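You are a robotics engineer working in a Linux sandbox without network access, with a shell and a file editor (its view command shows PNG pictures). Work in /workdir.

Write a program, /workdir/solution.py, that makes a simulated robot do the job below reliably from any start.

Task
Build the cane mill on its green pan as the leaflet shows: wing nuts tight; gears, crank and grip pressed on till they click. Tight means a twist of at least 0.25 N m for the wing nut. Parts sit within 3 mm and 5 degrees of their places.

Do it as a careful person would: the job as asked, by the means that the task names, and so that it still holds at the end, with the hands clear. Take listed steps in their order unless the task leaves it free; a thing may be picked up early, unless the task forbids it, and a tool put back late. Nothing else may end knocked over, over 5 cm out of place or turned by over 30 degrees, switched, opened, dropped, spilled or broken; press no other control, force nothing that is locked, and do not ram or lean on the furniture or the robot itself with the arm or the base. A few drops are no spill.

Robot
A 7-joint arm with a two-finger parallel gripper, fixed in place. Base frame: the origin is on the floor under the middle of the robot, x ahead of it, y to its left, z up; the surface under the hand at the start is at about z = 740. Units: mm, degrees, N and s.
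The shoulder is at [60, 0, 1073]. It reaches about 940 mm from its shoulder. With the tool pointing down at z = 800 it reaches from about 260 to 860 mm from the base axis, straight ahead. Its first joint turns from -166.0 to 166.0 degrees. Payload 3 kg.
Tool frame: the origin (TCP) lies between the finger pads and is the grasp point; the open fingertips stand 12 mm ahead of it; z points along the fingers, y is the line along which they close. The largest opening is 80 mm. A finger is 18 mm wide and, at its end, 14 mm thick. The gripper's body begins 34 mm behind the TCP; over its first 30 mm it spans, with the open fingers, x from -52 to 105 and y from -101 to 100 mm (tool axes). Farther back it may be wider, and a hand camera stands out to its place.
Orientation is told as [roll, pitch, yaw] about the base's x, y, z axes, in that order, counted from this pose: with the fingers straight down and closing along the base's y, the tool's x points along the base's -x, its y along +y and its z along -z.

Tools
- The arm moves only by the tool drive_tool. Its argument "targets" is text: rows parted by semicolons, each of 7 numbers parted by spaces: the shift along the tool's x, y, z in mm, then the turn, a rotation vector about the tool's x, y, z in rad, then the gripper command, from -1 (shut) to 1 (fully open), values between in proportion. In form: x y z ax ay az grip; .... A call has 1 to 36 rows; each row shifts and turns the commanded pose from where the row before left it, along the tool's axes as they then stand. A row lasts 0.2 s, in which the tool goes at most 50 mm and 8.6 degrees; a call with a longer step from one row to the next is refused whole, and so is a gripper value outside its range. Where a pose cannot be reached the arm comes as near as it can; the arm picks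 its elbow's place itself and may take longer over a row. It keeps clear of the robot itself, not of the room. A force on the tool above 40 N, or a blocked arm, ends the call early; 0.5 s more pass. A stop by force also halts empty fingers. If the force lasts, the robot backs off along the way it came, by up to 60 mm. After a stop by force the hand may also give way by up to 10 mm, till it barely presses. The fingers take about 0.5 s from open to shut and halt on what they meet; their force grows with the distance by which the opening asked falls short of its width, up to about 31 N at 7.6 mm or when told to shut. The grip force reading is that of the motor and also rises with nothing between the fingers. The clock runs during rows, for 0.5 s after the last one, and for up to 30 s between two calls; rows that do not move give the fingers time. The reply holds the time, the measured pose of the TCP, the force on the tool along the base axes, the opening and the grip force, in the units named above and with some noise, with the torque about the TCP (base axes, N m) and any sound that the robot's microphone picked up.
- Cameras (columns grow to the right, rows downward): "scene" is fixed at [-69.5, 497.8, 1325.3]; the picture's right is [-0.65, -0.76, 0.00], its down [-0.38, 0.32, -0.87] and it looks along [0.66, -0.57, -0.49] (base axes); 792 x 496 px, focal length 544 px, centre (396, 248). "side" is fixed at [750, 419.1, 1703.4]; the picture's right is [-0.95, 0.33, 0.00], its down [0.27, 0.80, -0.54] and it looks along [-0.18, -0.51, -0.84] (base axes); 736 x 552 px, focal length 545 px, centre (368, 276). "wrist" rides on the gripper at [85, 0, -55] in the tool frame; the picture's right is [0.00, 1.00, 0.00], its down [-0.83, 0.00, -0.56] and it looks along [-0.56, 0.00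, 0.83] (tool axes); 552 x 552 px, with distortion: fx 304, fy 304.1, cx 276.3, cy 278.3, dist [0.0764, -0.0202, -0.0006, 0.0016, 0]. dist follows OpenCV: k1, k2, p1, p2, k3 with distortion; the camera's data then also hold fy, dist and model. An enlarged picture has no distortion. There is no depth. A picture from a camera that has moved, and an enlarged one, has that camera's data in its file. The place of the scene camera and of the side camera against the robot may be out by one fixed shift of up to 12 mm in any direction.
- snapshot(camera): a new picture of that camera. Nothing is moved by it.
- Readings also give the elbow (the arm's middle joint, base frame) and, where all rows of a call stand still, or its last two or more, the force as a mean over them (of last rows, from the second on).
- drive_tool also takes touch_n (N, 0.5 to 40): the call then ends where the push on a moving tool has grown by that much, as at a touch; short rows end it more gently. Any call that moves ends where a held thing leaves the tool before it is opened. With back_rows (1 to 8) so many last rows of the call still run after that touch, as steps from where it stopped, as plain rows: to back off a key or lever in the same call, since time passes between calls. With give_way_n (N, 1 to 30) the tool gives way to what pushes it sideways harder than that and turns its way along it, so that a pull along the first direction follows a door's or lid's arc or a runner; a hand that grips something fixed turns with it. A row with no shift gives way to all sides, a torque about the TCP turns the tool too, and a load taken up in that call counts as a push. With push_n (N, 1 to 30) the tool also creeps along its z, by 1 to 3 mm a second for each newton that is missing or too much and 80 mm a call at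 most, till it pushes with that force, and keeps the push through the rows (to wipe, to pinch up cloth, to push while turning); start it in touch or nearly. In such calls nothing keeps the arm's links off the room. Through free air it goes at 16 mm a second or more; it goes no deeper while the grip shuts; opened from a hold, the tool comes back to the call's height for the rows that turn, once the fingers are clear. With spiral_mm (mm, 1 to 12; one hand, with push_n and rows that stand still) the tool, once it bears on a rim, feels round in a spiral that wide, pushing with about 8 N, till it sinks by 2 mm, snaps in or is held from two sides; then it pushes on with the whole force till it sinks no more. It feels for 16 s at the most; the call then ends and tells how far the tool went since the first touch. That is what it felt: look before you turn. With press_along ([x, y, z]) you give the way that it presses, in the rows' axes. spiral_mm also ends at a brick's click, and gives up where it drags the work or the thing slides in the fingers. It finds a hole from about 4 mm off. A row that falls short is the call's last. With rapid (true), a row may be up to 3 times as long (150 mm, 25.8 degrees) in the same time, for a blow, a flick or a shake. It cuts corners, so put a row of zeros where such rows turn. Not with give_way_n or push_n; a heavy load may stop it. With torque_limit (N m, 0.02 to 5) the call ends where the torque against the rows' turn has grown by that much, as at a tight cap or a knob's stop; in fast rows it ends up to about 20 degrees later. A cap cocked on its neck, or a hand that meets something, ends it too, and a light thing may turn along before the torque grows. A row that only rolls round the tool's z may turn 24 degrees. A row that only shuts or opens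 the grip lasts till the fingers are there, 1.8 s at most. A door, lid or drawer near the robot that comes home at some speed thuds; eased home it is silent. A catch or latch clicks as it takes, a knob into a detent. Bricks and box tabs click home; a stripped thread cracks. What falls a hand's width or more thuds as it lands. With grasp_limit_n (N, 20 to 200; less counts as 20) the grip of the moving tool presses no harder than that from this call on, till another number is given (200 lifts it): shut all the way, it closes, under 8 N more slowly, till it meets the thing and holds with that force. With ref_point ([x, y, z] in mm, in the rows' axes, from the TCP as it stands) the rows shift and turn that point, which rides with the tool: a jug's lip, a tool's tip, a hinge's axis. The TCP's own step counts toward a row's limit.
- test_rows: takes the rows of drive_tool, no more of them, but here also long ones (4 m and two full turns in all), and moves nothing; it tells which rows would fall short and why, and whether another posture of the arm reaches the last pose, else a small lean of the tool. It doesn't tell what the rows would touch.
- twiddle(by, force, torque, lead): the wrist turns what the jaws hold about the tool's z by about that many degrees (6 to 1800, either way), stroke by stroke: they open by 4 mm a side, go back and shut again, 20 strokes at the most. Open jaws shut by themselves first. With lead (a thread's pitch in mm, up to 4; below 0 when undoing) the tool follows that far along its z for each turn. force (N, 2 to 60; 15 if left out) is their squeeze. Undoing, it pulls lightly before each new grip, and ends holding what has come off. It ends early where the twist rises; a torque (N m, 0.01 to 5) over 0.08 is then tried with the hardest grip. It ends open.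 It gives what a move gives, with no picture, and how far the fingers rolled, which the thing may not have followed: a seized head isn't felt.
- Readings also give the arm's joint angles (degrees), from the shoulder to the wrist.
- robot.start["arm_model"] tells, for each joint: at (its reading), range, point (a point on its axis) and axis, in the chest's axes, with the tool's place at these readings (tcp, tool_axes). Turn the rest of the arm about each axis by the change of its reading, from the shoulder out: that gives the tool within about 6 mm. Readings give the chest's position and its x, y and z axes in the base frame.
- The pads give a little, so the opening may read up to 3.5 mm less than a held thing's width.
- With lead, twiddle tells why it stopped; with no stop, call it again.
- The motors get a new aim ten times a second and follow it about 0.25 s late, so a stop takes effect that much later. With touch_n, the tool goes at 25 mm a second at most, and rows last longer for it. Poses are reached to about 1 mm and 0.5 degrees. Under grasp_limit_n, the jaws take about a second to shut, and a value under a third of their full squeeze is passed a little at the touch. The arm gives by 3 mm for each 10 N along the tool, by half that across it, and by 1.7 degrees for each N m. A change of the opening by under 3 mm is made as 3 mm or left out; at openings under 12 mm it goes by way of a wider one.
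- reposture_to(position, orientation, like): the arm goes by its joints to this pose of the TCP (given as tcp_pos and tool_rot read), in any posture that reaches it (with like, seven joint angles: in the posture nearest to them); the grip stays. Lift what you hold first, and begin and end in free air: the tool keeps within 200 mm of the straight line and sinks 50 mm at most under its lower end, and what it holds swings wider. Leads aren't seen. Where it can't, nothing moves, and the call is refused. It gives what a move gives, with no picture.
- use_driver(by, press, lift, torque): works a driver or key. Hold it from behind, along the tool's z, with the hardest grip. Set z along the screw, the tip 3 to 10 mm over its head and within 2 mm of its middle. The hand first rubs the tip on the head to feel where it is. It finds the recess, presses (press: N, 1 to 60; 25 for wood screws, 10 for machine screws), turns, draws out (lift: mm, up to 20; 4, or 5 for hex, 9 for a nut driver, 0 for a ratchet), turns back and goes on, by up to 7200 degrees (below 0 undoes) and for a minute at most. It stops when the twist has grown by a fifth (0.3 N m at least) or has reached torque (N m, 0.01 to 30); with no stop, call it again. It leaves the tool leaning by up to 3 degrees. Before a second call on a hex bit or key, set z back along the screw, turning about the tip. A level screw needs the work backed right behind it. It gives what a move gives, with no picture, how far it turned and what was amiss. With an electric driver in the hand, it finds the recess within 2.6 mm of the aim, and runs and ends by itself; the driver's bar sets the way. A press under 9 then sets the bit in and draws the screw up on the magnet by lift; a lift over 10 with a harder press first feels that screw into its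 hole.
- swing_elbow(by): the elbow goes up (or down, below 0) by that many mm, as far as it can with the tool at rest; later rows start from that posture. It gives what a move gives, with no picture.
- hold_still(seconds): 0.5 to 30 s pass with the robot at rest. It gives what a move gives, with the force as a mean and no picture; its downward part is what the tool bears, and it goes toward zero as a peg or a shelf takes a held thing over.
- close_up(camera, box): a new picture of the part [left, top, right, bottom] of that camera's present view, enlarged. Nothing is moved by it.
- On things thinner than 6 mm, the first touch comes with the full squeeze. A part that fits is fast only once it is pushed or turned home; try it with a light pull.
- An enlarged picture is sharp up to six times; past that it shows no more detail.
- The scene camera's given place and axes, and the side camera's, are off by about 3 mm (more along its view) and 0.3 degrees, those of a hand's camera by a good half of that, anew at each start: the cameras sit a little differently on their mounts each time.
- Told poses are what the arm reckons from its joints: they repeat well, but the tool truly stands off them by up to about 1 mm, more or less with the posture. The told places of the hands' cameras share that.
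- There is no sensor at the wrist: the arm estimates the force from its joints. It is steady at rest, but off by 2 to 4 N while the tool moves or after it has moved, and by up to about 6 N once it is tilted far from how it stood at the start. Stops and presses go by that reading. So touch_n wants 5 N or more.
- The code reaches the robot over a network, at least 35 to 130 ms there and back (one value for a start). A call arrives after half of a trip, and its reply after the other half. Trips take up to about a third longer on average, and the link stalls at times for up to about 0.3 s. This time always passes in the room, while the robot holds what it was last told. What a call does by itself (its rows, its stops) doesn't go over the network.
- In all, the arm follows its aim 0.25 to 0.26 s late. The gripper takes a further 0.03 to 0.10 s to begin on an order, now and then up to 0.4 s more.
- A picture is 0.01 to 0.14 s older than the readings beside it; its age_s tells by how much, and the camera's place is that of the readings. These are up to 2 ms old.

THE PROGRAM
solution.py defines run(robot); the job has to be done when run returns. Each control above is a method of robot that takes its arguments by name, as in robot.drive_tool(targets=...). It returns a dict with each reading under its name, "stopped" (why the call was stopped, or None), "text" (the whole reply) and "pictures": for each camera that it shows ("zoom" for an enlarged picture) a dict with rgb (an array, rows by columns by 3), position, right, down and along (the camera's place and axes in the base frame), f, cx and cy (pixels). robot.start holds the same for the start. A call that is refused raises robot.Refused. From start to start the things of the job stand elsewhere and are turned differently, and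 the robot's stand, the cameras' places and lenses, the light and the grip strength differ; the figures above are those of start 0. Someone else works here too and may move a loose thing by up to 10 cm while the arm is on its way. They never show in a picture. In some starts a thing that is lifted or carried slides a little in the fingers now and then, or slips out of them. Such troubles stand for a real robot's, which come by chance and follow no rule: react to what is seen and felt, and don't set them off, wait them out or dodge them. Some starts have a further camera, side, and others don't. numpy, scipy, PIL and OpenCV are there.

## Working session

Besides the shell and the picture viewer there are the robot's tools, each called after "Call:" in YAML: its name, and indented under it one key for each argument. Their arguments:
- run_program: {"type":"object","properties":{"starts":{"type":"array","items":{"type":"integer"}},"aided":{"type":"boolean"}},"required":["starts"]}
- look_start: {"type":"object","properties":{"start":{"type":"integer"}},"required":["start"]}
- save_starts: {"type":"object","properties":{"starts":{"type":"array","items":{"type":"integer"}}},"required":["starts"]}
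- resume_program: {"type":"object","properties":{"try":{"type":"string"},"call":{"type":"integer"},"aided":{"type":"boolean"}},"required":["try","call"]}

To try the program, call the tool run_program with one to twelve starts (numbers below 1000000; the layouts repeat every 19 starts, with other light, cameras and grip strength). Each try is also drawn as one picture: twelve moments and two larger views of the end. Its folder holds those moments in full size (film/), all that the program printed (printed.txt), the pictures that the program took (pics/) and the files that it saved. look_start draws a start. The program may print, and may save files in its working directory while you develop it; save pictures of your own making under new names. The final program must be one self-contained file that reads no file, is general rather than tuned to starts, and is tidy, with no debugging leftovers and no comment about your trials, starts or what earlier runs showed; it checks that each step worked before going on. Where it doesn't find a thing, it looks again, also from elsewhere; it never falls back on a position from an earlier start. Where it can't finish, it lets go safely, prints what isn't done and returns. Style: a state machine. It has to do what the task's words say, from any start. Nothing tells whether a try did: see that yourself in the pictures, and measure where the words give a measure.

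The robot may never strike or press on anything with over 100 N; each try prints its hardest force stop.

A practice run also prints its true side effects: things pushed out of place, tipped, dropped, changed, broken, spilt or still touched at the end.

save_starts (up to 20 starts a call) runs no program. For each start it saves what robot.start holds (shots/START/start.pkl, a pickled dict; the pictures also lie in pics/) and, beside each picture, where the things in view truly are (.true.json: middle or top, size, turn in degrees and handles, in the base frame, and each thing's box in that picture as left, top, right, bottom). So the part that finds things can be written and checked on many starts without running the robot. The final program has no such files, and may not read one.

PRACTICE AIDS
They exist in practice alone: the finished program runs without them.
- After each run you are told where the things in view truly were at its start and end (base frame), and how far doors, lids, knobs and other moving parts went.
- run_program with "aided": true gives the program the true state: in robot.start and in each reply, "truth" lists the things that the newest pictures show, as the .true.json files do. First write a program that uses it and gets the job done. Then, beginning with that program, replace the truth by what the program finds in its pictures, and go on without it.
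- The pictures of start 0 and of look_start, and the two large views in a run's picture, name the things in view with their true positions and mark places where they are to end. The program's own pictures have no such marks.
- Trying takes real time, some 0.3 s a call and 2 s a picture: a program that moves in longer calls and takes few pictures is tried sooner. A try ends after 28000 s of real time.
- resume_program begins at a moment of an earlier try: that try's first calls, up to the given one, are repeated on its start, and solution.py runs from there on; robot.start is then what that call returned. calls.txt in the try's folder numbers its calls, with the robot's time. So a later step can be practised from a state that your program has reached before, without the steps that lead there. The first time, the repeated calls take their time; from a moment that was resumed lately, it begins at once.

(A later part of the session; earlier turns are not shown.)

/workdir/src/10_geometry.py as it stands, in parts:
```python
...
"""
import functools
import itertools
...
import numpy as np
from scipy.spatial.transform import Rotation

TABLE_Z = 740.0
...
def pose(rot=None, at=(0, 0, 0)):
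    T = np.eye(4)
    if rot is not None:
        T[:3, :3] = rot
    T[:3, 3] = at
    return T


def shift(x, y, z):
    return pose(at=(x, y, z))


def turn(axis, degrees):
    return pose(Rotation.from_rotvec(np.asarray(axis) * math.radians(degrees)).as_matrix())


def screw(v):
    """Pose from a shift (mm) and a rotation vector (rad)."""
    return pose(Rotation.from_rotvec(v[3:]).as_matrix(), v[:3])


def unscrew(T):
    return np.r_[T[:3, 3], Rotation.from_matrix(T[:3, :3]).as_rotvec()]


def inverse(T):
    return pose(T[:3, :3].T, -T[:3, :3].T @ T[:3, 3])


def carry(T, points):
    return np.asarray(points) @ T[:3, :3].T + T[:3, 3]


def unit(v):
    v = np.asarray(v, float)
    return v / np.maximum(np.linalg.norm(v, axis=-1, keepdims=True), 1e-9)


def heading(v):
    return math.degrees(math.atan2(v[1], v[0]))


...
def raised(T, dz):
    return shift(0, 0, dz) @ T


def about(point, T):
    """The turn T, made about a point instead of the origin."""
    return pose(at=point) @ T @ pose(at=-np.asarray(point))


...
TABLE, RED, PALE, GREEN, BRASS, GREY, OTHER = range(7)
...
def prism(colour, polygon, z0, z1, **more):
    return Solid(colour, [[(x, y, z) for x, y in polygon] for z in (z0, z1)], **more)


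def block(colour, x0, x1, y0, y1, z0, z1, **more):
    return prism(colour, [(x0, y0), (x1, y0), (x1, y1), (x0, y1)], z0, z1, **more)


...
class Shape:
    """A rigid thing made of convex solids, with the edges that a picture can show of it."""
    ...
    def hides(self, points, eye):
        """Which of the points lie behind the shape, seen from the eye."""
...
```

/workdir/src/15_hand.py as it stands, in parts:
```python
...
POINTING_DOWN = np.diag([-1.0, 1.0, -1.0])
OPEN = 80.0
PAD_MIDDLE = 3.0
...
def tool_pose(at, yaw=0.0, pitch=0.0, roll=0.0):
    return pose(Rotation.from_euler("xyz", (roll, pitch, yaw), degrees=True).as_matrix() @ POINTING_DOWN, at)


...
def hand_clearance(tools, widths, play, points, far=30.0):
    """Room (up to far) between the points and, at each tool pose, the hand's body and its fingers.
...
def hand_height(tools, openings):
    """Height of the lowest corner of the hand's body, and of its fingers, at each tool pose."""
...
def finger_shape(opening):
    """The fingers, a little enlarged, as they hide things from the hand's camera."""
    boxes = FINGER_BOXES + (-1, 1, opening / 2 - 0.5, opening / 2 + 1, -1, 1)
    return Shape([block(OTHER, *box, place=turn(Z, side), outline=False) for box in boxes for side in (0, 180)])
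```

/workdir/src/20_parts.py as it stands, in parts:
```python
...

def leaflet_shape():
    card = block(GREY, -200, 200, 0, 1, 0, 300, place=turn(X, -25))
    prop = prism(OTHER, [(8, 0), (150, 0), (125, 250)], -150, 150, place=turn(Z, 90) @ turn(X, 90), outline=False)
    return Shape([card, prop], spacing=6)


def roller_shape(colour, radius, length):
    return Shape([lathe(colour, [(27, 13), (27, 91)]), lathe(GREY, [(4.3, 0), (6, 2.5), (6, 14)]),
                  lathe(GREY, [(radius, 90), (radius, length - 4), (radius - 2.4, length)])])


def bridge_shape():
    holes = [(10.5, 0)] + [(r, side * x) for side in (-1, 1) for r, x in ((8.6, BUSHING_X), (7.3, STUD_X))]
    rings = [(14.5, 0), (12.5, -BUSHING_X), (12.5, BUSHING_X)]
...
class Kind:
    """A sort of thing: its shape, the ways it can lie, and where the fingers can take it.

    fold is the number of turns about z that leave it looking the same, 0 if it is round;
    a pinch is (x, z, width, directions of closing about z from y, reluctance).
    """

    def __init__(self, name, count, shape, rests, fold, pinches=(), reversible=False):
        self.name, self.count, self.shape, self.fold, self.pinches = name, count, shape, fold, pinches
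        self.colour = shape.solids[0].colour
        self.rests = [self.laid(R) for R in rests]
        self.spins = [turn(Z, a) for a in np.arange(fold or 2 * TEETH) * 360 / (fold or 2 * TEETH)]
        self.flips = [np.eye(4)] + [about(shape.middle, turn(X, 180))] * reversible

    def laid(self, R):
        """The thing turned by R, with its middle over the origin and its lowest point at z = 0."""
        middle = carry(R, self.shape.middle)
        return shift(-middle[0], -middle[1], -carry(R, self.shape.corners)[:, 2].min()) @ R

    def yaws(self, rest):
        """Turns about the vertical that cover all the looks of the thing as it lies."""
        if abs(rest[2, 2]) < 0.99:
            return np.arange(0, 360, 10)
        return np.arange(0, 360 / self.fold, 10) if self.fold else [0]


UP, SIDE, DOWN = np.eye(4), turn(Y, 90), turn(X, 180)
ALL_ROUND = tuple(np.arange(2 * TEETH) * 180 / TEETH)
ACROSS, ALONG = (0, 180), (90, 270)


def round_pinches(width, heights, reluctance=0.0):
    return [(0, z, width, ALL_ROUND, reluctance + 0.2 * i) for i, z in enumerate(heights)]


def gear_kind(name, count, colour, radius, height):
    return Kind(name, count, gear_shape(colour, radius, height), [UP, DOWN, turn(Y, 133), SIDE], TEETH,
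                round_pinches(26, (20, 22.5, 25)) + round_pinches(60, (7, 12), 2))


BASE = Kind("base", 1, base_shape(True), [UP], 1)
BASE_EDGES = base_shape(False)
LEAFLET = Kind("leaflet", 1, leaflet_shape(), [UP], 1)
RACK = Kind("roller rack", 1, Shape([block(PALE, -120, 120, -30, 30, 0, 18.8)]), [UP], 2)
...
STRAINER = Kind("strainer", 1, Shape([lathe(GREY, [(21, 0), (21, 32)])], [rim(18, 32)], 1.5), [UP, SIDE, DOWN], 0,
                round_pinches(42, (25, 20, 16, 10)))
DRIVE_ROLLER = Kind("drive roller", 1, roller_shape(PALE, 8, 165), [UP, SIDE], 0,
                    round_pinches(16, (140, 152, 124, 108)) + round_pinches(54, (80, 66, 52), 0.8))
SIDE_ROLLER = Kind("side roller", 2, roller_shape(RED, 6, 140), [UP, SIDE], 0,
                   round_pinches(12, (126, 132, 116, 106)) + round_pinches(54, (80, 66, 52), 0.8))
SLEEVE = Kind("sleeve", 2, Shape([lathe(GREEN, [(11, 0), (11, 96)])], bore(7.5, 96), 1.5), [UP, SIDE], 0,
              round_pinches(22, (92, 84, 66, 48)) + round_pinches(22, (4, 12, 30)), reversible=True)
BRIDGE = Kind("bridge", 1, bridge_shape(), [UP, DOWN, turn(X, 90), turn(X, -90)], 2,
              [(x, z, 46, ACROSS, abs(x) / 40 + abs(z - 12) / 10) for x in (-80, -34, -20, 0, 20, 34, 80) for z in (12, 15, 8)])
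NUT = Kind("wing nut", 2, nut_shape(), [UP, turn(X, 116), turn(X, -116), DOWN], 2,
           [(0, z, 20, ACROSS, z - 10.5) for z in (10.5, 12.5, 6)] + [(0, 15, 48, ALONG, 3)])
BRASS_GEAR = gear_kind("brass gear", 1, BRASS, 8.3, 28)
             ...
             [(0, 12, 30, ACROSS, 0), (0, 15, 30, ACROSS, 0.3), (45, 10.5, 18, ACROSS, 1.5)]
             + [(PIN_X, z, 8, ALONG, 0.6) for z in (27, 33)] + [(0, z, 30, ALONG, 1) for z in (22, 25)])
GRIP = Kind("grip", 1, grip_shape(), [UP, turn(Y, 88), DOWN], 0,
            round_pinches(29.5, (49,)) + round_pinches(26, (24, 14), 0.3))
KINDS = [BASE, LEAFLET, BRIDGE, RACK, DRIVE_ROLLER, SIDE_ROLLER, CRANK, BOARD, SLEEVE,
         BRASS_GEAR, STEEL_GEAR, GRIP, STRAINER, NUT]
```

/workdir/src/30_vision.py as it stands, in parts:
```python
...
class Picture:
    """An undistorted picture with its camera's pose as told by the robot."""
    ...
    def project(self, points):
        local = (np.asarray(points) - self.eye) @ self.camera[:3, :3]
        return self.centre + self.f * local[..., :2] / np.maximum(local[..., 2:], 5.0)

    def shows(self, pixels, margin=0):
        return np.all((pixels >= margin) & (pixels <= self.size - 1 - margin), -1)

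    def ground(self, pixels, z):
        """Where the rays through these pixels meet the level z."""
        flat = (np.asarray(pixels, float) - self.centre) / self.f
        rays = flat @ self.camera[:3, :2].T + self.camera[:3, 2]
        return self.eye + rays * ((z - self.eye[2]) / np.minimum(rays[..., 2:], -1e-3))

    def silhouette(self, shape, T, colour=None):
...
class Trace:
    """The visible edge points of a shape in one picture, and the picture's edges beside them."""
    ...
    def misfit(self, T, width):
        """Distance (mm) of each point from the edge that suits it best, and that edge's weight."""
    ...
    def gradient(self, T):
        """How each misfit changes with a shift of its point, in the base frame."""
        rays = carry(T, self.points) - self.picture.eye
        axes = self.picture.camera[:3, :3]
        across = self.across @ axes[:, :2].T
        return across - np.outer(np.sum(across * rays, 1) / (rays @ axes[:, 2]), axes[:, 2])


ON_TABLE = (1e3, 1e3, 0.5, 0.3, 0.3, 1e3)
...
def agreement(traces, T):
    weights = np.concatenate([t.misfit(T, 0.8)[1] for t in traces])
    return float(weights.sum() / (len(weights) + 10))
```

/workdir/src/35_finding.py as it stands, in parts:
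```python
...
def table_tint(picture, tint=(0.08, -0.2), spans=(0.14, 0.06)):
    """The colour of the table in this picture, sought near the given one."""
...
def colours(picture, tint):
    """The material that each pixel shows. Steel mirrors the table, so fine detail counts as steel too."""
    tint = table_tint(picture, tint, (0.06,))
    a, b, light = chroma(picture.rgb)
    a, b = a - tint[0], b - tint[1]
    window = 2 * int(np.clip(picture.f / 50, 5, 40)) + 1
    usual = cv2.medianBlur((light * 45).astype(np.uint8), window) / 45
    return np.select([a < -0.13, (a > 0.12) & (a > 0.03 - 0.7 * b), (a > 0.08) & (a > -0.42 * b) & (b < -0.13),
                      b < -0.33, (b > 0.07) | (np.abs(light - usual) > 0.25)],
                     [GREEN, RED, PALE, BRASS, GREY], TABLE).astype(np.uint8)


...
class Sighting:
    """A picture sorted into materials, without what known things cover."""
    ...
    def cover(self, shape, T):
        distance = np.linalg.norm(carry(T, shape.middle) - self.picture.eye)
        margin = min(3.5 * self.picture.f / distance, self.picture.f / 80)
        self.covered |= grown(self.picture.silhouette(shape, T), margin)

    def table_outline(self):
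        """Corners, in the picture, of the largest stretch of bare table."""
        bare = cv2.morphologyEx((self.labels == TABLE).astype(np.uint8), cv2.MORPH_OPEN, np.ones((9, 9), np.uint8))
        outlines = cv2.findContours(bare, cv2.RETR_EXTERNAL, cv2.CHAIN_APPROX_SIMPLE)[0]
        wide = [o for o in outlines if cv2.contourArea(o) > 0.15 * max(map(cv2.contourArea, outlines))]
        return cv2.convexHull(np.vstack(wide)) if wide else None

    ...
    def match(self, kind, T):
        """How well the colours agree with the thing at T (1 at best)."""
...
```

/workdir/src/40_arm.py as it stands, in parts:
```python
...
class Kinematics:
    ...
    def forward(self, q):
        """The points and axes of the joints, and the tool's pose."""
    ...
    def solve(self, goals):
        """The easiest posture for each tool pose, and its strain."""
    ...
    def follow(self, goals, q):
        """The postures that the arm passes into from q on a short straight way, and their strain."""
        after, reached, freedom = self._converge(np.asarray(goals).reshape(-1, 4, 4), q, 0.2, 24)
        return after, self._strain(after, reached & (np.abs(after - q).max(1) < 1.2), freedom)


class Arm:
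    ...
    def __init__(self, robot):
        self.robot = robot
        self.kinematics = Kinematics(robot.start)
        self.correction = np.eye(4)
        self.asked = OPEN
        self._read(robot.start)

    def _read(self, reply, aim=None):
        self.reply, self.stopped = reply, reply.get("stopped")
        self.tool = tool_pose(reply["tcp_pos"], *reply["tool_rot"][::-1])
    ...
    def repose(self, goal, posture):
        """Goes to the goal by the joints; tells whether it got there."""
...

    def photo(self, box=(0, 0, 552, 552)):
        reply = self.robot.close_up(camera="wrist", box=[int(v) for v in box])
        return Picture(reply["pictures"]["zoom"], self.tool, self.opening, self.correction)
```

```bash
cd /workdir; python3 - <<'E'
s=open('/workdir/src/20_parts.py').read()
a=s.index('def leaflet_shape'); b=s.index('def roller_shape')
s=s[:a]+'''def leaflet_shape():
    """The leaning card with its prop, and the reddest parts of its print."""
    lean = turn(X, 90 - 28)
    drawings = [[(-91, 40), (-13, 12), (9, 30), (-1, 62), (-71, 87)]]
    drawings += [[(x - 34, z + 8), (x + 20, z - 12), (x + 34, z), (x - 28, z + 18)]
                 for x in (-167, -83, 83, 167) for z in (112, 204)]
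    return Shape([block(RED, 52.5, 198, 15.7, 80.4, 0, 0.4, place=lean),
                  block(GREY, -218, 218, 0, 306, -1.5, 0, place=lean),
                  prism(OTHER, [(8, 0), (160, 0), (140, 250)], -170, 170, place=turn(Z, 90) @ turn(X, 90), outline=False)]
                 + [prism(RED, corners, 0, 0.4, place=lean, outline=False) for corners in drawings], spacing=4)


'''+s[b:]
s=s.replace('''    def __init__(self, name, count, shape, rests, fold, pinches=(), reversible=False):
        self.name, self.count, self.shape, self.fold, self.pinches = name, count, shape, fold, pinches
''','''    def __init__(self, name, count, shape, rests, fold, pinches=(), weight=(0.0, 0, 0), reversible=False):
        self.name, self.count, self.shape, self.fold, self.pinches = name, count, shape, fold, pinches
        self.weight, self.centre = weight[0], np.array([weight[1], 0.0, weight[2]])
''')
s=s.replace('''    a pinch is (x, z, width, directions of closing about z from y, reluctance).
''','''    a pinch is (x, z, width, directions of closing about z from y, reluctance);
    weight is (newtons, x, z of the centre of mass).
''')
s=s.replace('''        return np.arange(0, 360 / self.fold, 10) if self.fold else [0]
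''','''        return np.arange(0, 360 / self.fold, 10) if self.fold else [0]

    @functools.cached_property
    def grasps(self):
        """Tool poses in the thing's frame at which only the pads touch it, their widths and reluctance."""
        skin, found = self.shape.skin(2.5), []
        leans = np.array([turn(Y, a) @ pose(POINTING_DOWN) @ shift(0, 0, -PAD_MIDDLE) for a in np.arange(0, 360, 7.5)])
        for x, z, width, directions, reluctance in self.pinches:
            free = None
            for direction in directions:
                tools = shift(x, 0, z) @ turn(Z, direction) @ leans
                if free is None or directions is not ALL_ROUND:
                    free = np.ones(len(tools), bool)
                    for back, wider in ((0, 2), (10, 8), (20, 8), (35, 8)):
                        body, fingers = hand_clearance(tools @ shift(0, 0, -back), np.full(len(tools), width + wider),
                                                       0, skin, 4)
                        free &= (body > 2.5) & (fingers > 0.4)
                found += [(tool, width, reluctance) for tool in tools[free]]
        return tuple(np.array(column) for column in zip(*found))
''')
s=s.replace("round_pinches(60, (7, 12), 2))","round_pinches(63, (7, 12), 2), (1.5, 0, 9))")
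s=s.replace("round_pinches(42, (25, 20, 16, 10)))","round_pinches(42, (25, 20, 16, 10)), (0.5, 0, 12))")
s=s.replace("round_pinches(16, (140, 152, 124, 108)) + round_pinches(54, (80, 66, 52), 0.8))","round_pinches(16, (140, 152, 124, 108)) + round_pinches(54, (80, 66, 52), 0.8), (2.5, 0, 68))")
s=s.replace("round_pinches(12, (126, 132, 116, 106)) + round_pinches(54, (80, 66, 52), 0.8))","round_pinches(12, (126, 132, 116, 106)) + round_pinches(54, (80, 66, 52), 0.8), (2, 0, 60))")
s=s.replace("round_pinches(22, (4, 12, 30)), reversible=True)","round_pinches(22, (4, 12, 30)), (0.5, 0, 48), reversible=True)")
s=s.replace("for z in (12, 15, 8)])","for z in (12, 15, 8)],\n              (1.8, 0, 10))")
s=s.replace("[(0, 15, 48, ALONG, 3)])","[(0, 15, 48, ALONG, 3)], (0.3, 0, 8))")
s=s.replace("[(0, z, 30, ALONG, 1) for z in (22, 25)])","[(0, z, 30, ALONG, 1) for z in (22, 25)], (1.5, 48, 9))")
s=s.replace("round_pinches(26, (24, 14), 0.3))","round_pinches(26, (24, 14), 0.3), (0.3, 0, 31))")
open('/workdir/src/20_parts.py','w').write(s)

s=open('/workdir/src/35_finding.py').read()
s=s.replace('''    window = 2 * int(np.clip(picture.f / 50, 5, 40)) + 1
    usual = cv2.medianBlur((light * 45).astype(np.uint8), window) / 45
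''','''    detail = np.abs(light - cv2.GaussianBlur(light, (0, 0), 2.5 * math.sqrt(picture.f / 320)))
    dark = light < np.percentile(light[::4, ::4], 80) - 1.1
''').replace("(b > 0.07) | (np.abs(light - usual) > 0.25)]","(b > 0.07) | (detail > 0.06) | dark]")
open('/workdir/src/35_finding.py','w').write(s)

s=open('/workdir/src/40_arm.py').read()
s=s.replace('''        self._read(robot.start)
''','''        self._read(robot.start)
        self.lens = robot.start["pictures"]["wrist"]
        self.mount = inverse(self.tool) @ Picture(self.lens).told
''')
a=s.index('    def photo(')
s=s[:a]+'''    def photo(self, points=None):
        """A picture from the hand's camera: all it sees, or enlarged around the points."""
        size = self.lens["rgb"].shape[0]
        corner, side = np.zeros(2), size
        if points is not None:
            local = carry(inverse(self.tool @ self.mount), points)
            flat = np.clip(local[:, :2] / np.maximum(local[:, 2:], 5), -1, 1)
            spread = np.sum(flat ** 2, 1, keepdims=True)
            flat *= 1 + self.lens["dist"][0] * spread + self.lens["dist"][1] * spread ** 2
            pixels = np.clip(flat * self.lens["f"] + (self.lens["cx"], self.lens["cy"]), 0, size)
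            side = int(np.clip(np.ptp(pixels, axis=0).max() * 1.15 + 24, size / 6, size))
            corner = np.clip((pixels.min(0) + pixels.max(0) - side) / 2, 0, size - side)
        reply = self.robot.close_up(camera="wrist", box=[int(v) for v in (*corner, *(corner + side))])
        return Picture(reply["pictures"]["zoom"], self.tool, self.opening, self.correction)
'''
open('/workdir/src/40_arm.py','w').write(s)
E
cat > src/50_scene.py <<'E'


# ---------------------------------------------------------------- what stands where

class Thing:
    def __init__(self, kind, T):
        self.kind, self.shape, self.pose = kind, kind.shape, T
        self.fitted = kind is BASE

    @property
    def middle(self):
        return carry(self.pose, self.shape.middle)

    @property
    def corners(self):
        return carry(self.pose, self.shape.corners)


class Scene:
    """The things found so far, the table they stand on, and the one in the hand."""

    def __init__(self):
        self.things, self.held, self.in_hand = [], None, None
        self.floor, self.table = TABLE_Z, np.zeros((0, 1, 2), np.float32)

    def of(self, kind):
        return [t for t in self.things if t.kind is kind]

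    def loose(self, kind):
        return [t for t in self.of(kind) if not t.fitted]

    def missing(self):
        return [kind for kind in KINDS if len(self.of(kind)) < kind.count]

    @property
    def mill(self):
        return self.of(BASE)[0].pose

    def cloud(self, skip, fine=True):
        """Points on everything but the skipped thing and the one in the hand."""
        spacing = {True: 4, False: 12}[fine]
        skins = [carry(t.pose, t.shape.skin(max(spacing, t.shape.radius // 25)))
                 for t in self.things if t is not skip and t is not self.held]
        points = np.vstack(skins + [np.zeros((0, 3))])
        return points[points[:, 2] > self.floor + 3]

    def in_the_way(self, picture, skip=None):
        """The shapes that may hide something in the picture."""
        shapes = [(t.shape, t.pose) for t in self.things if t is not skip
                  and (t.middle - picture.eye) @ picture.camera[:3, 2] > 0]
        return shapes + [(finger_shape(round(picture.opening)), picture.tool)]

    def on_table(self, point):
        """How far inside the table's edge the point is."""
        return cv2.pointPolygonTest(self.table, (float(point[0]), float(point[1])), True)
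E
cat > src/60_planning.py <<'E'


# ---------------------------------------------------------------- planning

STAND_OFF = 70.0
TRAVEL_ROOM = 25.0
REGRASP = 3.0

Move = collections.namedtuple("Move", "cost grasp width take_posture place place_posture")


def tilts(tools):
    return np.degrees(np.arccos(np.clip(-tools[:, 2, 2], -1, 1)))


class Planner:
    """Chooses grasps, places and ways that the arm can reach and that keep the hand off everything."""

    def __init__(self, arm, scene):
        self.arm, self.scene, self.kinematics = arm, scene, arm.kinematics

    def room(self, tools, postures, widths, play, skip):
        """Clearance of the arm and the hand's body, and of the fingers, at each tool pose."""
        low, high = tools[:, :3, 3].min(0), tools[:, :3, 3].max(0)
        points = self.scene.cloud(skip)
        points = points[np.all((points > low - 210) & (points < high + 210), 1)]
        body, fingers = hand_clearance(tools, widths, play, points)
        body_height, finger_height = hand_height(tools, widths + play)
        joints, axes, _ = self.kinematics.forward(postures)
        elbow, wrist, across = joints[:, 3], joints[:, 5], axes[:, 5]
        balls = np.stack([wrist + t * (elbow - wrist) + s * across
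                          for t, s in ((0, -60), (0, 60), (0.2, -55), (0.2, 55), (0.4, -30), (0.4, 30), (0.7, 0))]
                         + [tools[:, :3, 3] - d * tools[:, :3, 2] for d in (170, 235)], 1)
        links = balls[..., 2] - self.scene.floor
        coarse = self.scene.cloud(skip, False)
        if len(coarse):
            near = cKDTree(coarse).query(balls, distance_upper_bound=100)[0]
            links = np.minimum(links, near)
        body = np.minimum.reduce([body, body_height - self.scene.floor, links.min(1) - 60])
        return body, np.minimum(fingers, finger_height - self.scene.floor)

    def rate(self, tools, widths, skip, ways):
        """Cost and posture of gripping at each tool pose; ways are the straight moves made from there."""
        cost, postures = np.full(len(tools), np.inf), np.zeros((len(tools), 7))
        body, fingers = hand_height(tools, widths + 8)
        i = np.flatnonzero((body > self.scene.floor + 3) & (fingers > self.scene.floor + 0.7))
        if len(i):
            postures[i], cost[i] = self.kinematics.solve(tools[i])
        for way in ways:
            i = np.flatnonzero(np.isfinite(cost))
            if len(i):
                cost[i] = np.maximum(cost[i], self.kinematics.follow(way(tools[i]), postures[i])[1])
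        i = np.flatnonzero(np.isfinite(cost))
        if len(i):
            body, fingers = self.room(tools[i], postures[i], widths[i], 8, skip)
            cost[i] = np.where((body > 3) & (fingers > 0.7), 0.5 * cost[i] + np.maximum(0, 15 - body) / 8
                               + np.maximum(0, 6 - fingers) / 10, np.inf)
        return cost, postures

    def rate_places(self, thing, places, grasps, widths, lift, memory):
        """Cost and posture of holding the thing at each place (columns) with each grasp (rows)."""
        tools = (places[None] @ grasps[:, None]).reshape(-1, 4, 4)
        widths = np.repeat(widths, len(places))
        keys = [(np.round(t[:3] * (20, 20, 20, 1)).astype(int).tobytes(), w) for t, w in zip(tools, widths)]
        new = list({key: i for i, key in enumerate(keys) if key not in memory}.values())
        if new:
            ways = [lambda t: shift(0, 0, lift) @ t, lambda t: t @ shift(0, 0, -40)]
            memory.update(zip((keys[i] for i in new), zip(*self.rate(tools[new], widths[new], thing, ways))))
        cost, postures = zip(*(memory[key] for key in keys))
        return np.reshape(cost, (len(grasps), -1)), np.reshape(postures, (len(grasps), -1, 7))

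    @staticmethod
    def effort(kind, T, grasps, fussiness):
        """Reluctance to hold the thing at T with each grasp: for the hand's lean and the weight's leverage."""
        tools = T @ grasps
        lever = carry(T, kind.centre) - tools[:, :3, 3] - PAD_MIDDLE * tools[:, :3, 2]
        twist = kind.weight * np.abs(np.sum(np.cross(lever, Z) * tools[:, :3, 1], 1))
        cost = fussiness * (tilts(tools) / 45) ** 2 + twist / 80 + 3 * np.abs(tools[:, 2, 1])
        return np.where(tilts(tools) < 100, cost, np.inf)

    def best_move(self, thing, extra, settle, avoid, limit=np.inf):
        """The cheapest way to take the thing and put it somewhere.

        extra is the least further cost of each of its grasps; settle(indices) gives cost, place and posture.
        """
        grasps, widths, reluctance = thing.kind.grasps
        least = reluctance + self.effort(thing.kind, thing.pose, grasps, 0.8) + extra
        for grasp in avoid:
            least = least + 2 * np.exp(-np.linalg.norm((grasps - grasp)[:, :3] * (3, 3, 3, 0.1), axis=(1, 2)))
        body, fingers = hand_height(thing.pose @ grasps, widths + 8)
        least[(body < self.scene.floor + 3) | (fingers < self.scene.floor + 0.7)] = np.inf
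        order, best = np.argsort(least), None
        ways = [lambda t: shift(0, 0, 35) @ t, lambda t: t @ shift(0, 0, -STAND_OFF)]
        for first in range(0, len(order), 130):
            batch = order[first:first + 130]
            batch = batch[least[batch] + 0.3 < limit]
            if not len(batch):
                break
            take, postures = self.rate(thing.pose @ grasps[batch], widths[batch], thing, ways)
            usable = least[batch] + take < limit
            batch, take, postures = batch[usable], take[usable], postures[usable]
            if len(batch):
                put, places, afters = settle(batch)
                total = least[batch] + take + put
                i = total.argmin()
                if total[i] < limit:
                    limit = total[i]
                    best = Move(limit, grasps[batch[i]], widths[batch[i]], postures[i], places[i], afters[i])
        return best

    def step_effort(self, step, grasps):
        """Least cost of fitting the step's part with each grasp, before reach and room are counted."""
        efforts = []
        for flip in step.kind.flips:
            T = self.scene.mill @ step.seat @ flip
            effort = self.effort(step.kind, T, grasps, step.fussiness)
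            efforts.append(np.where(step.allows(T @ grasps, grasps), effort, np.inf))
        return np.min(efforts, 0)

    def settle_in_mill(self, thing, step, grasps, widths, memory):
        """For each grasp the cost, the place and the posture of the best way to fit the thing."""
        places = np.array([self.scene.mill @ step.seat @ spin @ flip for flip in step.kind.flips for spin in step.spins])
        cost, postures = self.rate_places(thing, raised(places, step.drop), grasps, widths,
                                          step.entry - step.drop + 30, memory)
        tools = places[None] @ grasps[:, None]
        cost += np.where(tools[..., 2, 2] > tools[..., 2, 2].min(1, keepdims=True) + 0.01, np.inf, 0)
        cost += step.posture_cost(postures)
        best, rows = cost.argmin(1), np.arange(len(grasps))
        return cost[rows, best], places[best], postures[rows, best]

    def rest_costs(self, step):
        """For each way in which the step's part can be laid down: which grasps do so, and the cost still to come."""
        kind = step.kind
        grasps, widths, reluctance = kind.grasps
        efforts = []
        for rest in step.rests:
            body, fingers = hand_height(rest @ grasps, widths + 8)
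            efforts.append(np.where((body > 0) & (fingers > 0.7), self.effort(kind, rest, grasps, 0.8), np.inf))
        efforts = np.array(efforts)
        onward = self.step_effort(step, grasps)
        for _ in range(3):
            to_come = (efforts + reluctance + onward).min(1) + REGRASP
            onward = np.minimum(onward, (efforts + to_come[:, None]).min(0))
        return efforts + to_come[:, None]

    def free_spots(self, thing, count=3):
        """Easily reached spots on the table with room around them."""
        scene = self.scene
        spots = np.array([(r * math.cos(a), r * math.sin(a), scene.floor) for r in range(360, 700, 30)
                          for a in np.radians(np.arange(-110, 111, 4))])
        edge = np.array([scene.on_table(p) for p in spots])
        points = scene.cloud(thing, False)
        room = cKDTree(points[:, :2]).query(spots[:, :2])[0] - thing.shape.radius
        cost = (np.maximum(0, 110 - room) / 20 + np.abs(np.linalg.norm(spots[:, :2], axis=1) - 470) / 150
                + np.linalg.norm(spots - thing.middle, axis=1) / 600 + np.maximum(0, 160 - edge) / 50)
        cost[(room < 10) | (edge < 60 + thing.shape.radius)] = np.inf
        chosen = []
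        while len(chosen) < count and np.isfinite(cost.min()):
            chosen.append(spots[cost.argmin()])
            cost[np.linalg.norm(spots - chosen[-1], axis=1) < 110] = np.inf
        return chosen

    def settle_on_table(self, thing, rests, costs, grasps, widths, spots, memory):
        """For each grasp the cost, the place and the posture of the best way to lay the thing down."""
        found = np.full(len(grasps), np.inf), np.zeros((len(grasps), 4, 4)), np.zeros((len(grasps), 7))
        for k, rest in enumerate(rests):
            rows = np.flatnonzero(costs.argmin(0) == k)[:12]
            places = np.array([pose(at=spot) @ turn(Z, yaw) @ rest for spot in spots for yaw in range(0, 360, 45)])
            if len(rows) and len(places):
                cost, postures = self.rate_places(thing, raised(places, 3), grasps[rows], widths[rows], 35, memory)
                cost += np.repeat(np.arange(len(spots)), 8) * 0.3
                best, index = cost.argmin(1), np.arange(len(rows))
                for column, values in zip(found, (cost[index, best], places[best], postures[index, best])):
                    column[rows] = values
        return found

    def transfer(self, thing, step, avoid, direct=True):
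        """The best next move for the thing, and whether it ends in the mill rather than on the table."""
        grasps, widths, _ = thing.kind.grasps
        memory = {}
        move = None
        if direct:
            move = self.best_move(thing, self.step_effort(step, grasps), lambda batch: self.settle_in_mill(
                thing, step, grasps[batch], widths[batch], memory), avoid)
        costs, spots = self.rest_costs(step), self.free_spots(thing)
        detour = self.best_move(thing, costs.min(0), lambda batch: self.settle_on_table(
            thing, step.rests, costs[:, batch], grasps[batch], widths[batch], spots, memory), avoid,
            move.cost if move else np.inf)
        return (detour, False) if detour else (move, True)

    # ---- ways through free air

    def way_room(self, postures):
        """By how much a way through these postures keeps the wanted room; near its ends less is wanted."""
        scene, track = self.scene, [postures[0][None]]
        for a, b in zip(postures[:-1], postures[1:]):
            count = int(np.abs((b - a) * (800, 700, 500, 500, 300, 300, 130)).sum() / 22) + 2
            track.append(a + np.linspace(0, 1, count)[1:, None] * (b - a))
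        track = np.vstack(track)
        tools = self.kinematics.forward(track)[2]
        room = np.minimum(*self.room(tools, track, np.full(len(tools), self.arm.opening), 0, None))
        if scene.held:
            shape, points = scene.held.shape, scene.cloud(None)
            for i, T in enumerate(tools @ scene.in_hand):
                near = points[np.linalg.norm(points - carry(T, shape.middle), axis=1) < shape.radius + 30]
                room[i] = min(room[i], shape.distance(carry(inverse(T), near)).min(initial=30),
                              carry(T, shape.corners)[:, 2].min() - scene.floor)
        wanted = np.full(len(tools), TRAVEL_ROOM)
        for end in (0, -1):
            away = np.linalg.norm(tools[:, :3, 3] - tools[end, :3, 3], axis=1)
            wanted = np.minimum(wanted, room[end] - 0.25 * abs(room[end]) - 1 + 0.12 * away)
        return (room - wanted).min()

    def lifted(self, tool, posture, level, inward):
        """The pose raised to the level and drawn toward the robot, farther if it is out of reach."""
        toward = unit(tool[:3, 3] * (-1, -1, 0))
        poses = np.array([pose(at=toward * (inward + more) + Z * max(0, level - tool[2, 3])) @ tool
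                          for more in (0, 30, 60, 120, 200)])
        postures, strain = self.kinematics.follow(poses, np.tile(posture, (len(poses), 1)))
        usable = np.flatnonzero(np.isfinite(strain))
        return [(poses[usable[0]], postures[usable[0]])] if len(usable) else []

    def route(self, goal, posture):
        """The stops of the lowest way to the goal that keeps clear, or of the clearest one."""
        here, tried = (self.arm.tool, self.arm.posture), []
        low, high = sorted((here[0][2, 3], goal[2, 3]))
        top = max(high, self.scene.floor + 200)
        for level, inward in [(low, 0), (low + 50, 0), (high, 0), (high + 50, 0), (top + 50, 0), (top + 110, 0),
                              (top + 110, 120), (top + 190, 0), (top + 260, 120)]:
            stops = [stop for end in (here, (goal, posture)) if level > end[0][2, 3] + 10 or inward
                     for stop in self.lifted(*end, level, inward)] + [(goal, posture)]
            margin = self.way_room([here[1]] + [q for _, q in stops])
            if margin >= 0:
                return stops
            tried.append((margin, stops))
        return max(tried, key=lambda way: way[0])[1]

    def travel(self, goal, posture):
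        """Moves through free air to the goal; tells whether it got there."""
        return all(self.arm.repose(*stop) for stop in self.route(goal, posture))

    def viewpoint(self, targets, distance, toward=-Z, unlike=(), skip=None):
        """A tool pose and posture from which the camera sees the targets, looking nearly toward a direction."""
        turns = np.array([tool_pose((0, 0, 0), yaw, pitch, roll) for yaw in range(0, 360, 30)
                          for pitch in (-20, -5, 10, 22, 34) for roll in (-22, 0, 22)])
        looks = (turns @ self.arm.mount)[:, :3, 2]
        tools = np.tile(turns, (3, 1, 1))
        further = np.repeat([0, 70, 150], len(turns))
        looks = np.tile(looks, (3, 1))
        eyes = targets.mean(0) - looks * (distance + further)[:, None]
        tools[:, :3, 3] = eyes - (tools @ self.arm.mount)[:, :3, 3]
        cost = np.degrees(np.arccos(np.clip(looks @ unit(toward), -1, 1))) / 20 + further / 70
        for look in unlike:
            cost += 4 * np.maximum(0, 1 - np.degrees(np.arccos(np.clip(looks @ look, -1, 1))) / 40)
        postures, strain = self.kinematics.solve(tools)
        cost += strain + np.abs(postures - self.arm.posture).max(1) / 2
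        order = [i for i in np.argsort(cost)[:60] if np.isfinite(cost[i])]
        if not order:
            return None
        room = np.minimum(*self.room(tools[order], postures[order], np.full(len(order), OPEN), 0, None))
        order = np.array(order)[room > TRAVEL_ROOM][:20]
        for i in order:
            hidden = np.zeros(len(targets), bool)
            for thing in self.scene.things:
                if thing is not skip:
                    back = inverse(thing.pose)
                    hidden |= thing.shape.hides(carry(back, targets), carry(back, eyes[i]))
            cost[i] += 6 * hidden.mean()
        best = min(order, key=lambda i: cost[i], default=None)
        return None if best is None else (tools[best], postures[best])
E
sed -i 's/^import functools/import collections\nimport functools/; s/^from scipy.spatial.transform import Rotation/from scipy.spatial import cKDTree\nfrom scipy.spatial.transform import Rotation/' src/10_geometry.py
cat > src/70_eyes.py <<'E'


# ---------------------------------------------------------------- looking

FOUND = 0.45
LEANING = (1e3, 1e3, 15, 15, 15, 1e3)
IN_FINGERS = (4, 1, 4, 0.6, 6, 3)


class Eyes:
    """Finds things with the hand's camera and keeps the scene up to date."""

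    def __init__(self, arm, scene, planner):
        self.arm, self.scene, self.planner = arm, scene, planner
        self.tint = None

    def sighting(self, picture, skip=None):
        self.tint = self.tint or table_tint(picture)
        return Sighting(picture, self.tint, self.scene.in_the_way(picture, skip))

    def fit(self, shape, T, pictures, slack, reaches, skip=None, **more):
        return fit(shape, T, pictures, slack, reaches, lambda p: self.scene.in_the_way(p, skip), **more)

    def view(self, targets, distance, **wishes):
        """Takes the camera to where it sees the targets; tells whether it got there."""
        place = self.planner.viewpoint(np.reshape(targets, (-1, 3)), distance, **wishes)
        return place is not None and self.planner.travel(*place)

    def station(self, azimuth, radius, height, pitch):
        """Takes the camera high over the table, looking away from the robot; tells whether it got there."""
        eye = carry(turn(Z, azimuth), (radius, 0, self.scene.floor + height))
        tool = tool_pose((0, 0, 0), azimuth, pitch)
        tool = pose(at=eye - (tool @ self.arm.mount)[:3, 3]) @ tool
        postures, strain = self.arm.kinematics.solve(tool)
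        return np.isfinite(strain[0]) and self.planner.travel(tool, postures[0])

    def scan(self, kinds=KINDS):
        """Looks at all that is in view: forgets loose things that have left, and adds those that are missing."""
        scene, picture = self.scene, self.arm.photo()
        for thing in [t for t in scene.things if not t.fitted and t is not scene.held]:
            if self.has_left(thing, picture):
                scene.things.remove(thing)
        sighting = self.sighting(picture)
        outline = sighting.table_outline()
        if outline is None:
            return
        within = cv2.fillConvexPoly(np.zeros(picture.rgb.shape[:2], np.uint8), outline, 1) > 0
        corners = picture.ground(outline[:, 0], scene.floor)[:, None, :2].astype(np.float32)
        scene.table = cv2.convexHull(np.vstack([scene.table, corners[np.linalg.norm(corners[:, 0], axis=1) < 1300]]))
        for colour in (GREEN, RED, PALE, BRASS, GREY):
            tried = np.zeros_like(within)
            while wanted := [kind for kind in scene.missing() if kind.colour == colour and kind in kinds]:
                patches = sighting.patches(colour, within & ~tried)
                if not patches:
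                    break
                thing = self.recognise(sighting, patches[0], wanted)
                if thing:
                    scene.things.append(thing)
                    sighting.cover(thing.shape, thing.pose)
                else:
                    tried[patches[0][:, 1], patches[0][:, 0]] = True

    def has_left(self, thing, picture):
        """Whether the picture shows bare table where the thing was."""
        if thing.kind is LEAFLET or not picture.shows(picture.project(thing.middle), 30):
            return False
        sighting = self.sighting(picture, thing)
        inside = picture.silhouette(thing.shape, thing.pose, thing.kind.colour) > 0
        seen = inside & ~sighting.covered
        if seen.sum() < max(60, 0.5 * inside.sum()):
            return False
        if np.mean(sighting.labels[seen] == TABLE) < (0.6 if thing.kind.colour == GREY else 0.3):
            return False
        return self.fit(thing.shape, thing.pose, [picture], ON_TABLE, (5, 2.5), thing)[1] < 0.35

    def recognise(self, sighting, patch, kinds):
        """The thing, of one of the kinds, that a patch of colour belongs to."""
        scene, picture = self.scene, sighting.picture
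        if np.linalg.norm(picture.ground(patch.mean(0), scene.floor + 30)[:2]) > 1150:
            return None
        guesses = [(kind, T) for kind in kinds for T in sighting.guesses(kind, patch, scene.floor)
                   if picture.shows(picture.project(carry(T, kind.shape.solids[0].corners.mean(0))), 12)]
        if not guesses:
            return None
        close = self.arm.photo(np.vstack([carry(T, kind.shape.corners) for kind, T in guesses]))
        detail = self.sighting(close)
        found = []
        for kind, T in guesses:
            reach = max(5.0, kind.shape.radius / 12)
            slack = (1e3, 1e3, 5, 0.3, 0.3, 1e3) if kind is SLEEVE else ON_TABLE
            T, edges = self.fit(kind.shape, T, [close], slack, (reach, reach / 2, 2))
            found.append((edges + 0.5 * detail.match(kind, T), edges, kind, T))
        merit, edges, kind, T = max(found, key=lambda f: f[0])
        log("  recognise", [(f[2].name, round(f[0], 2), round(f[1], 2)) for f in sorted(found, key=lambda f: -f[0])[:3]], carry(T, kind.shape.middle).round())
        good = edges > (0.3 if kind is LEAFLET else FOUND) and merit > (0.5 if kind is LEAFLET else 0.75)
        return Thing(kind, T) if good else None

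    def calibrate(self):
        """Views the base from several sides to learn how the camera sits on the hand; tells how well that fits."""
        base, pictures = self.scene.of(BASE)[0], []
        targets = carry(base.pose, [(x, y, 50) for x in (-70, 70) for y in (-70, 20)])
        for distance, toward in ((230, (0, 0.3, -1)), (260, (0.7, 0, -1)), (420, (0, 0.1, -1)),
                                 (260, (-0.7, 0, -1)), (250, (0, 0.9, -1))):
            if self.view(targets, distance, toward=base.pose[:3, :3] @ toward, skip=base):
                pictures.append(self.arm.photo(carry(base.pose, [(x, y, z) for x in (-150, 150) for y, z in ((-95, 30), (20, 150))])))
        if len(pictures) < 3:
            return 0.0
        T, correction = base.pose, self.arm.correction
        prior = 1 / np.array([1e3, 1e3, 1e3, 0.002, 0.002, 1e3, 2, 2, 3, 0.005, 0.005, 0.005]) ** 2
        for reach in (5, 3, 2, 1.5, 1.5):
            traces = [Trace(p, BASE_EDGES, T, reach, self.scene.in_the_way(p, base), 800) for p in pictures]
            for width in reach * np.array([0.6, 0.4, 0.3]):
                H = np.diag(prior)
                g = prior * np.r_[0, 0, 0, np.cross(Z, T[:3, 2]), unscrew(correction)]
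                for trace in traces:
                    error, weight = trace.misfit(T, width)
                    push, points, camera = trace.gradient(T), carry(T, trace.points), trace.picture.camera
                    J = np.hstack([push, np.cross(points - T[:3, 3], push), -push @ camera[:3, :3],
                                   -np.cross(points - camera[:3, 3], push) @ camera[:3, :3]])
                    weight = weight * 60 / (len(weight) + 60)
                    H, g = H + J.T @ (J * weight[:, None]), g + J.T @ (error * weight)
                step = -np.linalg.solve(H, g)
                T, correction = about(T[:3, 3], screw(step[:6])) @ T, correction @ screw(step[6:])
                for picture in pictures:
                    picture.camera = picture.told @ correction
        base.pose, self.arm.correction = pose(turn(Z, heading(T[:, 0]))[:3, :3], T[:3, 3]), correction
        self.scene.floor = T[2, 3]
        return agreement(traces, T)

    def refresh(self, thing, reach=5.0, slack=ON_TABLE, more=()):
        """Fits the thing anew from where the camera is; gives the pose, how well it fits, and the picture."""
        picture = self.arm.photo(thing.corners)
        return (*self.fit(thing.shape, thing.pose, [picture, *more], slack, (reach, reach / 2, 1.2), thing), picture)

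    def check_held(self, also=None):
        """Measures how the held thing sits in the fingers; gives how well it fits, and the picture."""
        scene, tool = self.scene, self.arm.tool
        thing = scene.held
        thing.pose = tool @ scene.in_hand
        picture = self.arm.photo(thing.corners if also is None else np.vstack([thing.corners, also]))
        pads, best = carry(tool, (0, 0, PAD_MIDDLE)), (thing.pose, 0.0)
        for droop in (0, 8, -8, 18, -18, 30, -30, 45, -45, 60, -60, 75, -75):
            found = self.fit(thing.shape, about(pads, turn(tool[:3, 1], droop)) @ thing.pose, [picture], IN_FINGERS,
                             (5, 2.5, 1.2), thing, axes=tool[:3, :3])
            best = max(best, found, key=lambda f: f[1])
            if best[1] > 0.62:
                break
        if best[1] > 0.35:
            thing.pose = best[0]
            scene.in_hand = inverse(tool) @ thing.pose
        return best[1], picture
E
```

```text
(no output)
```

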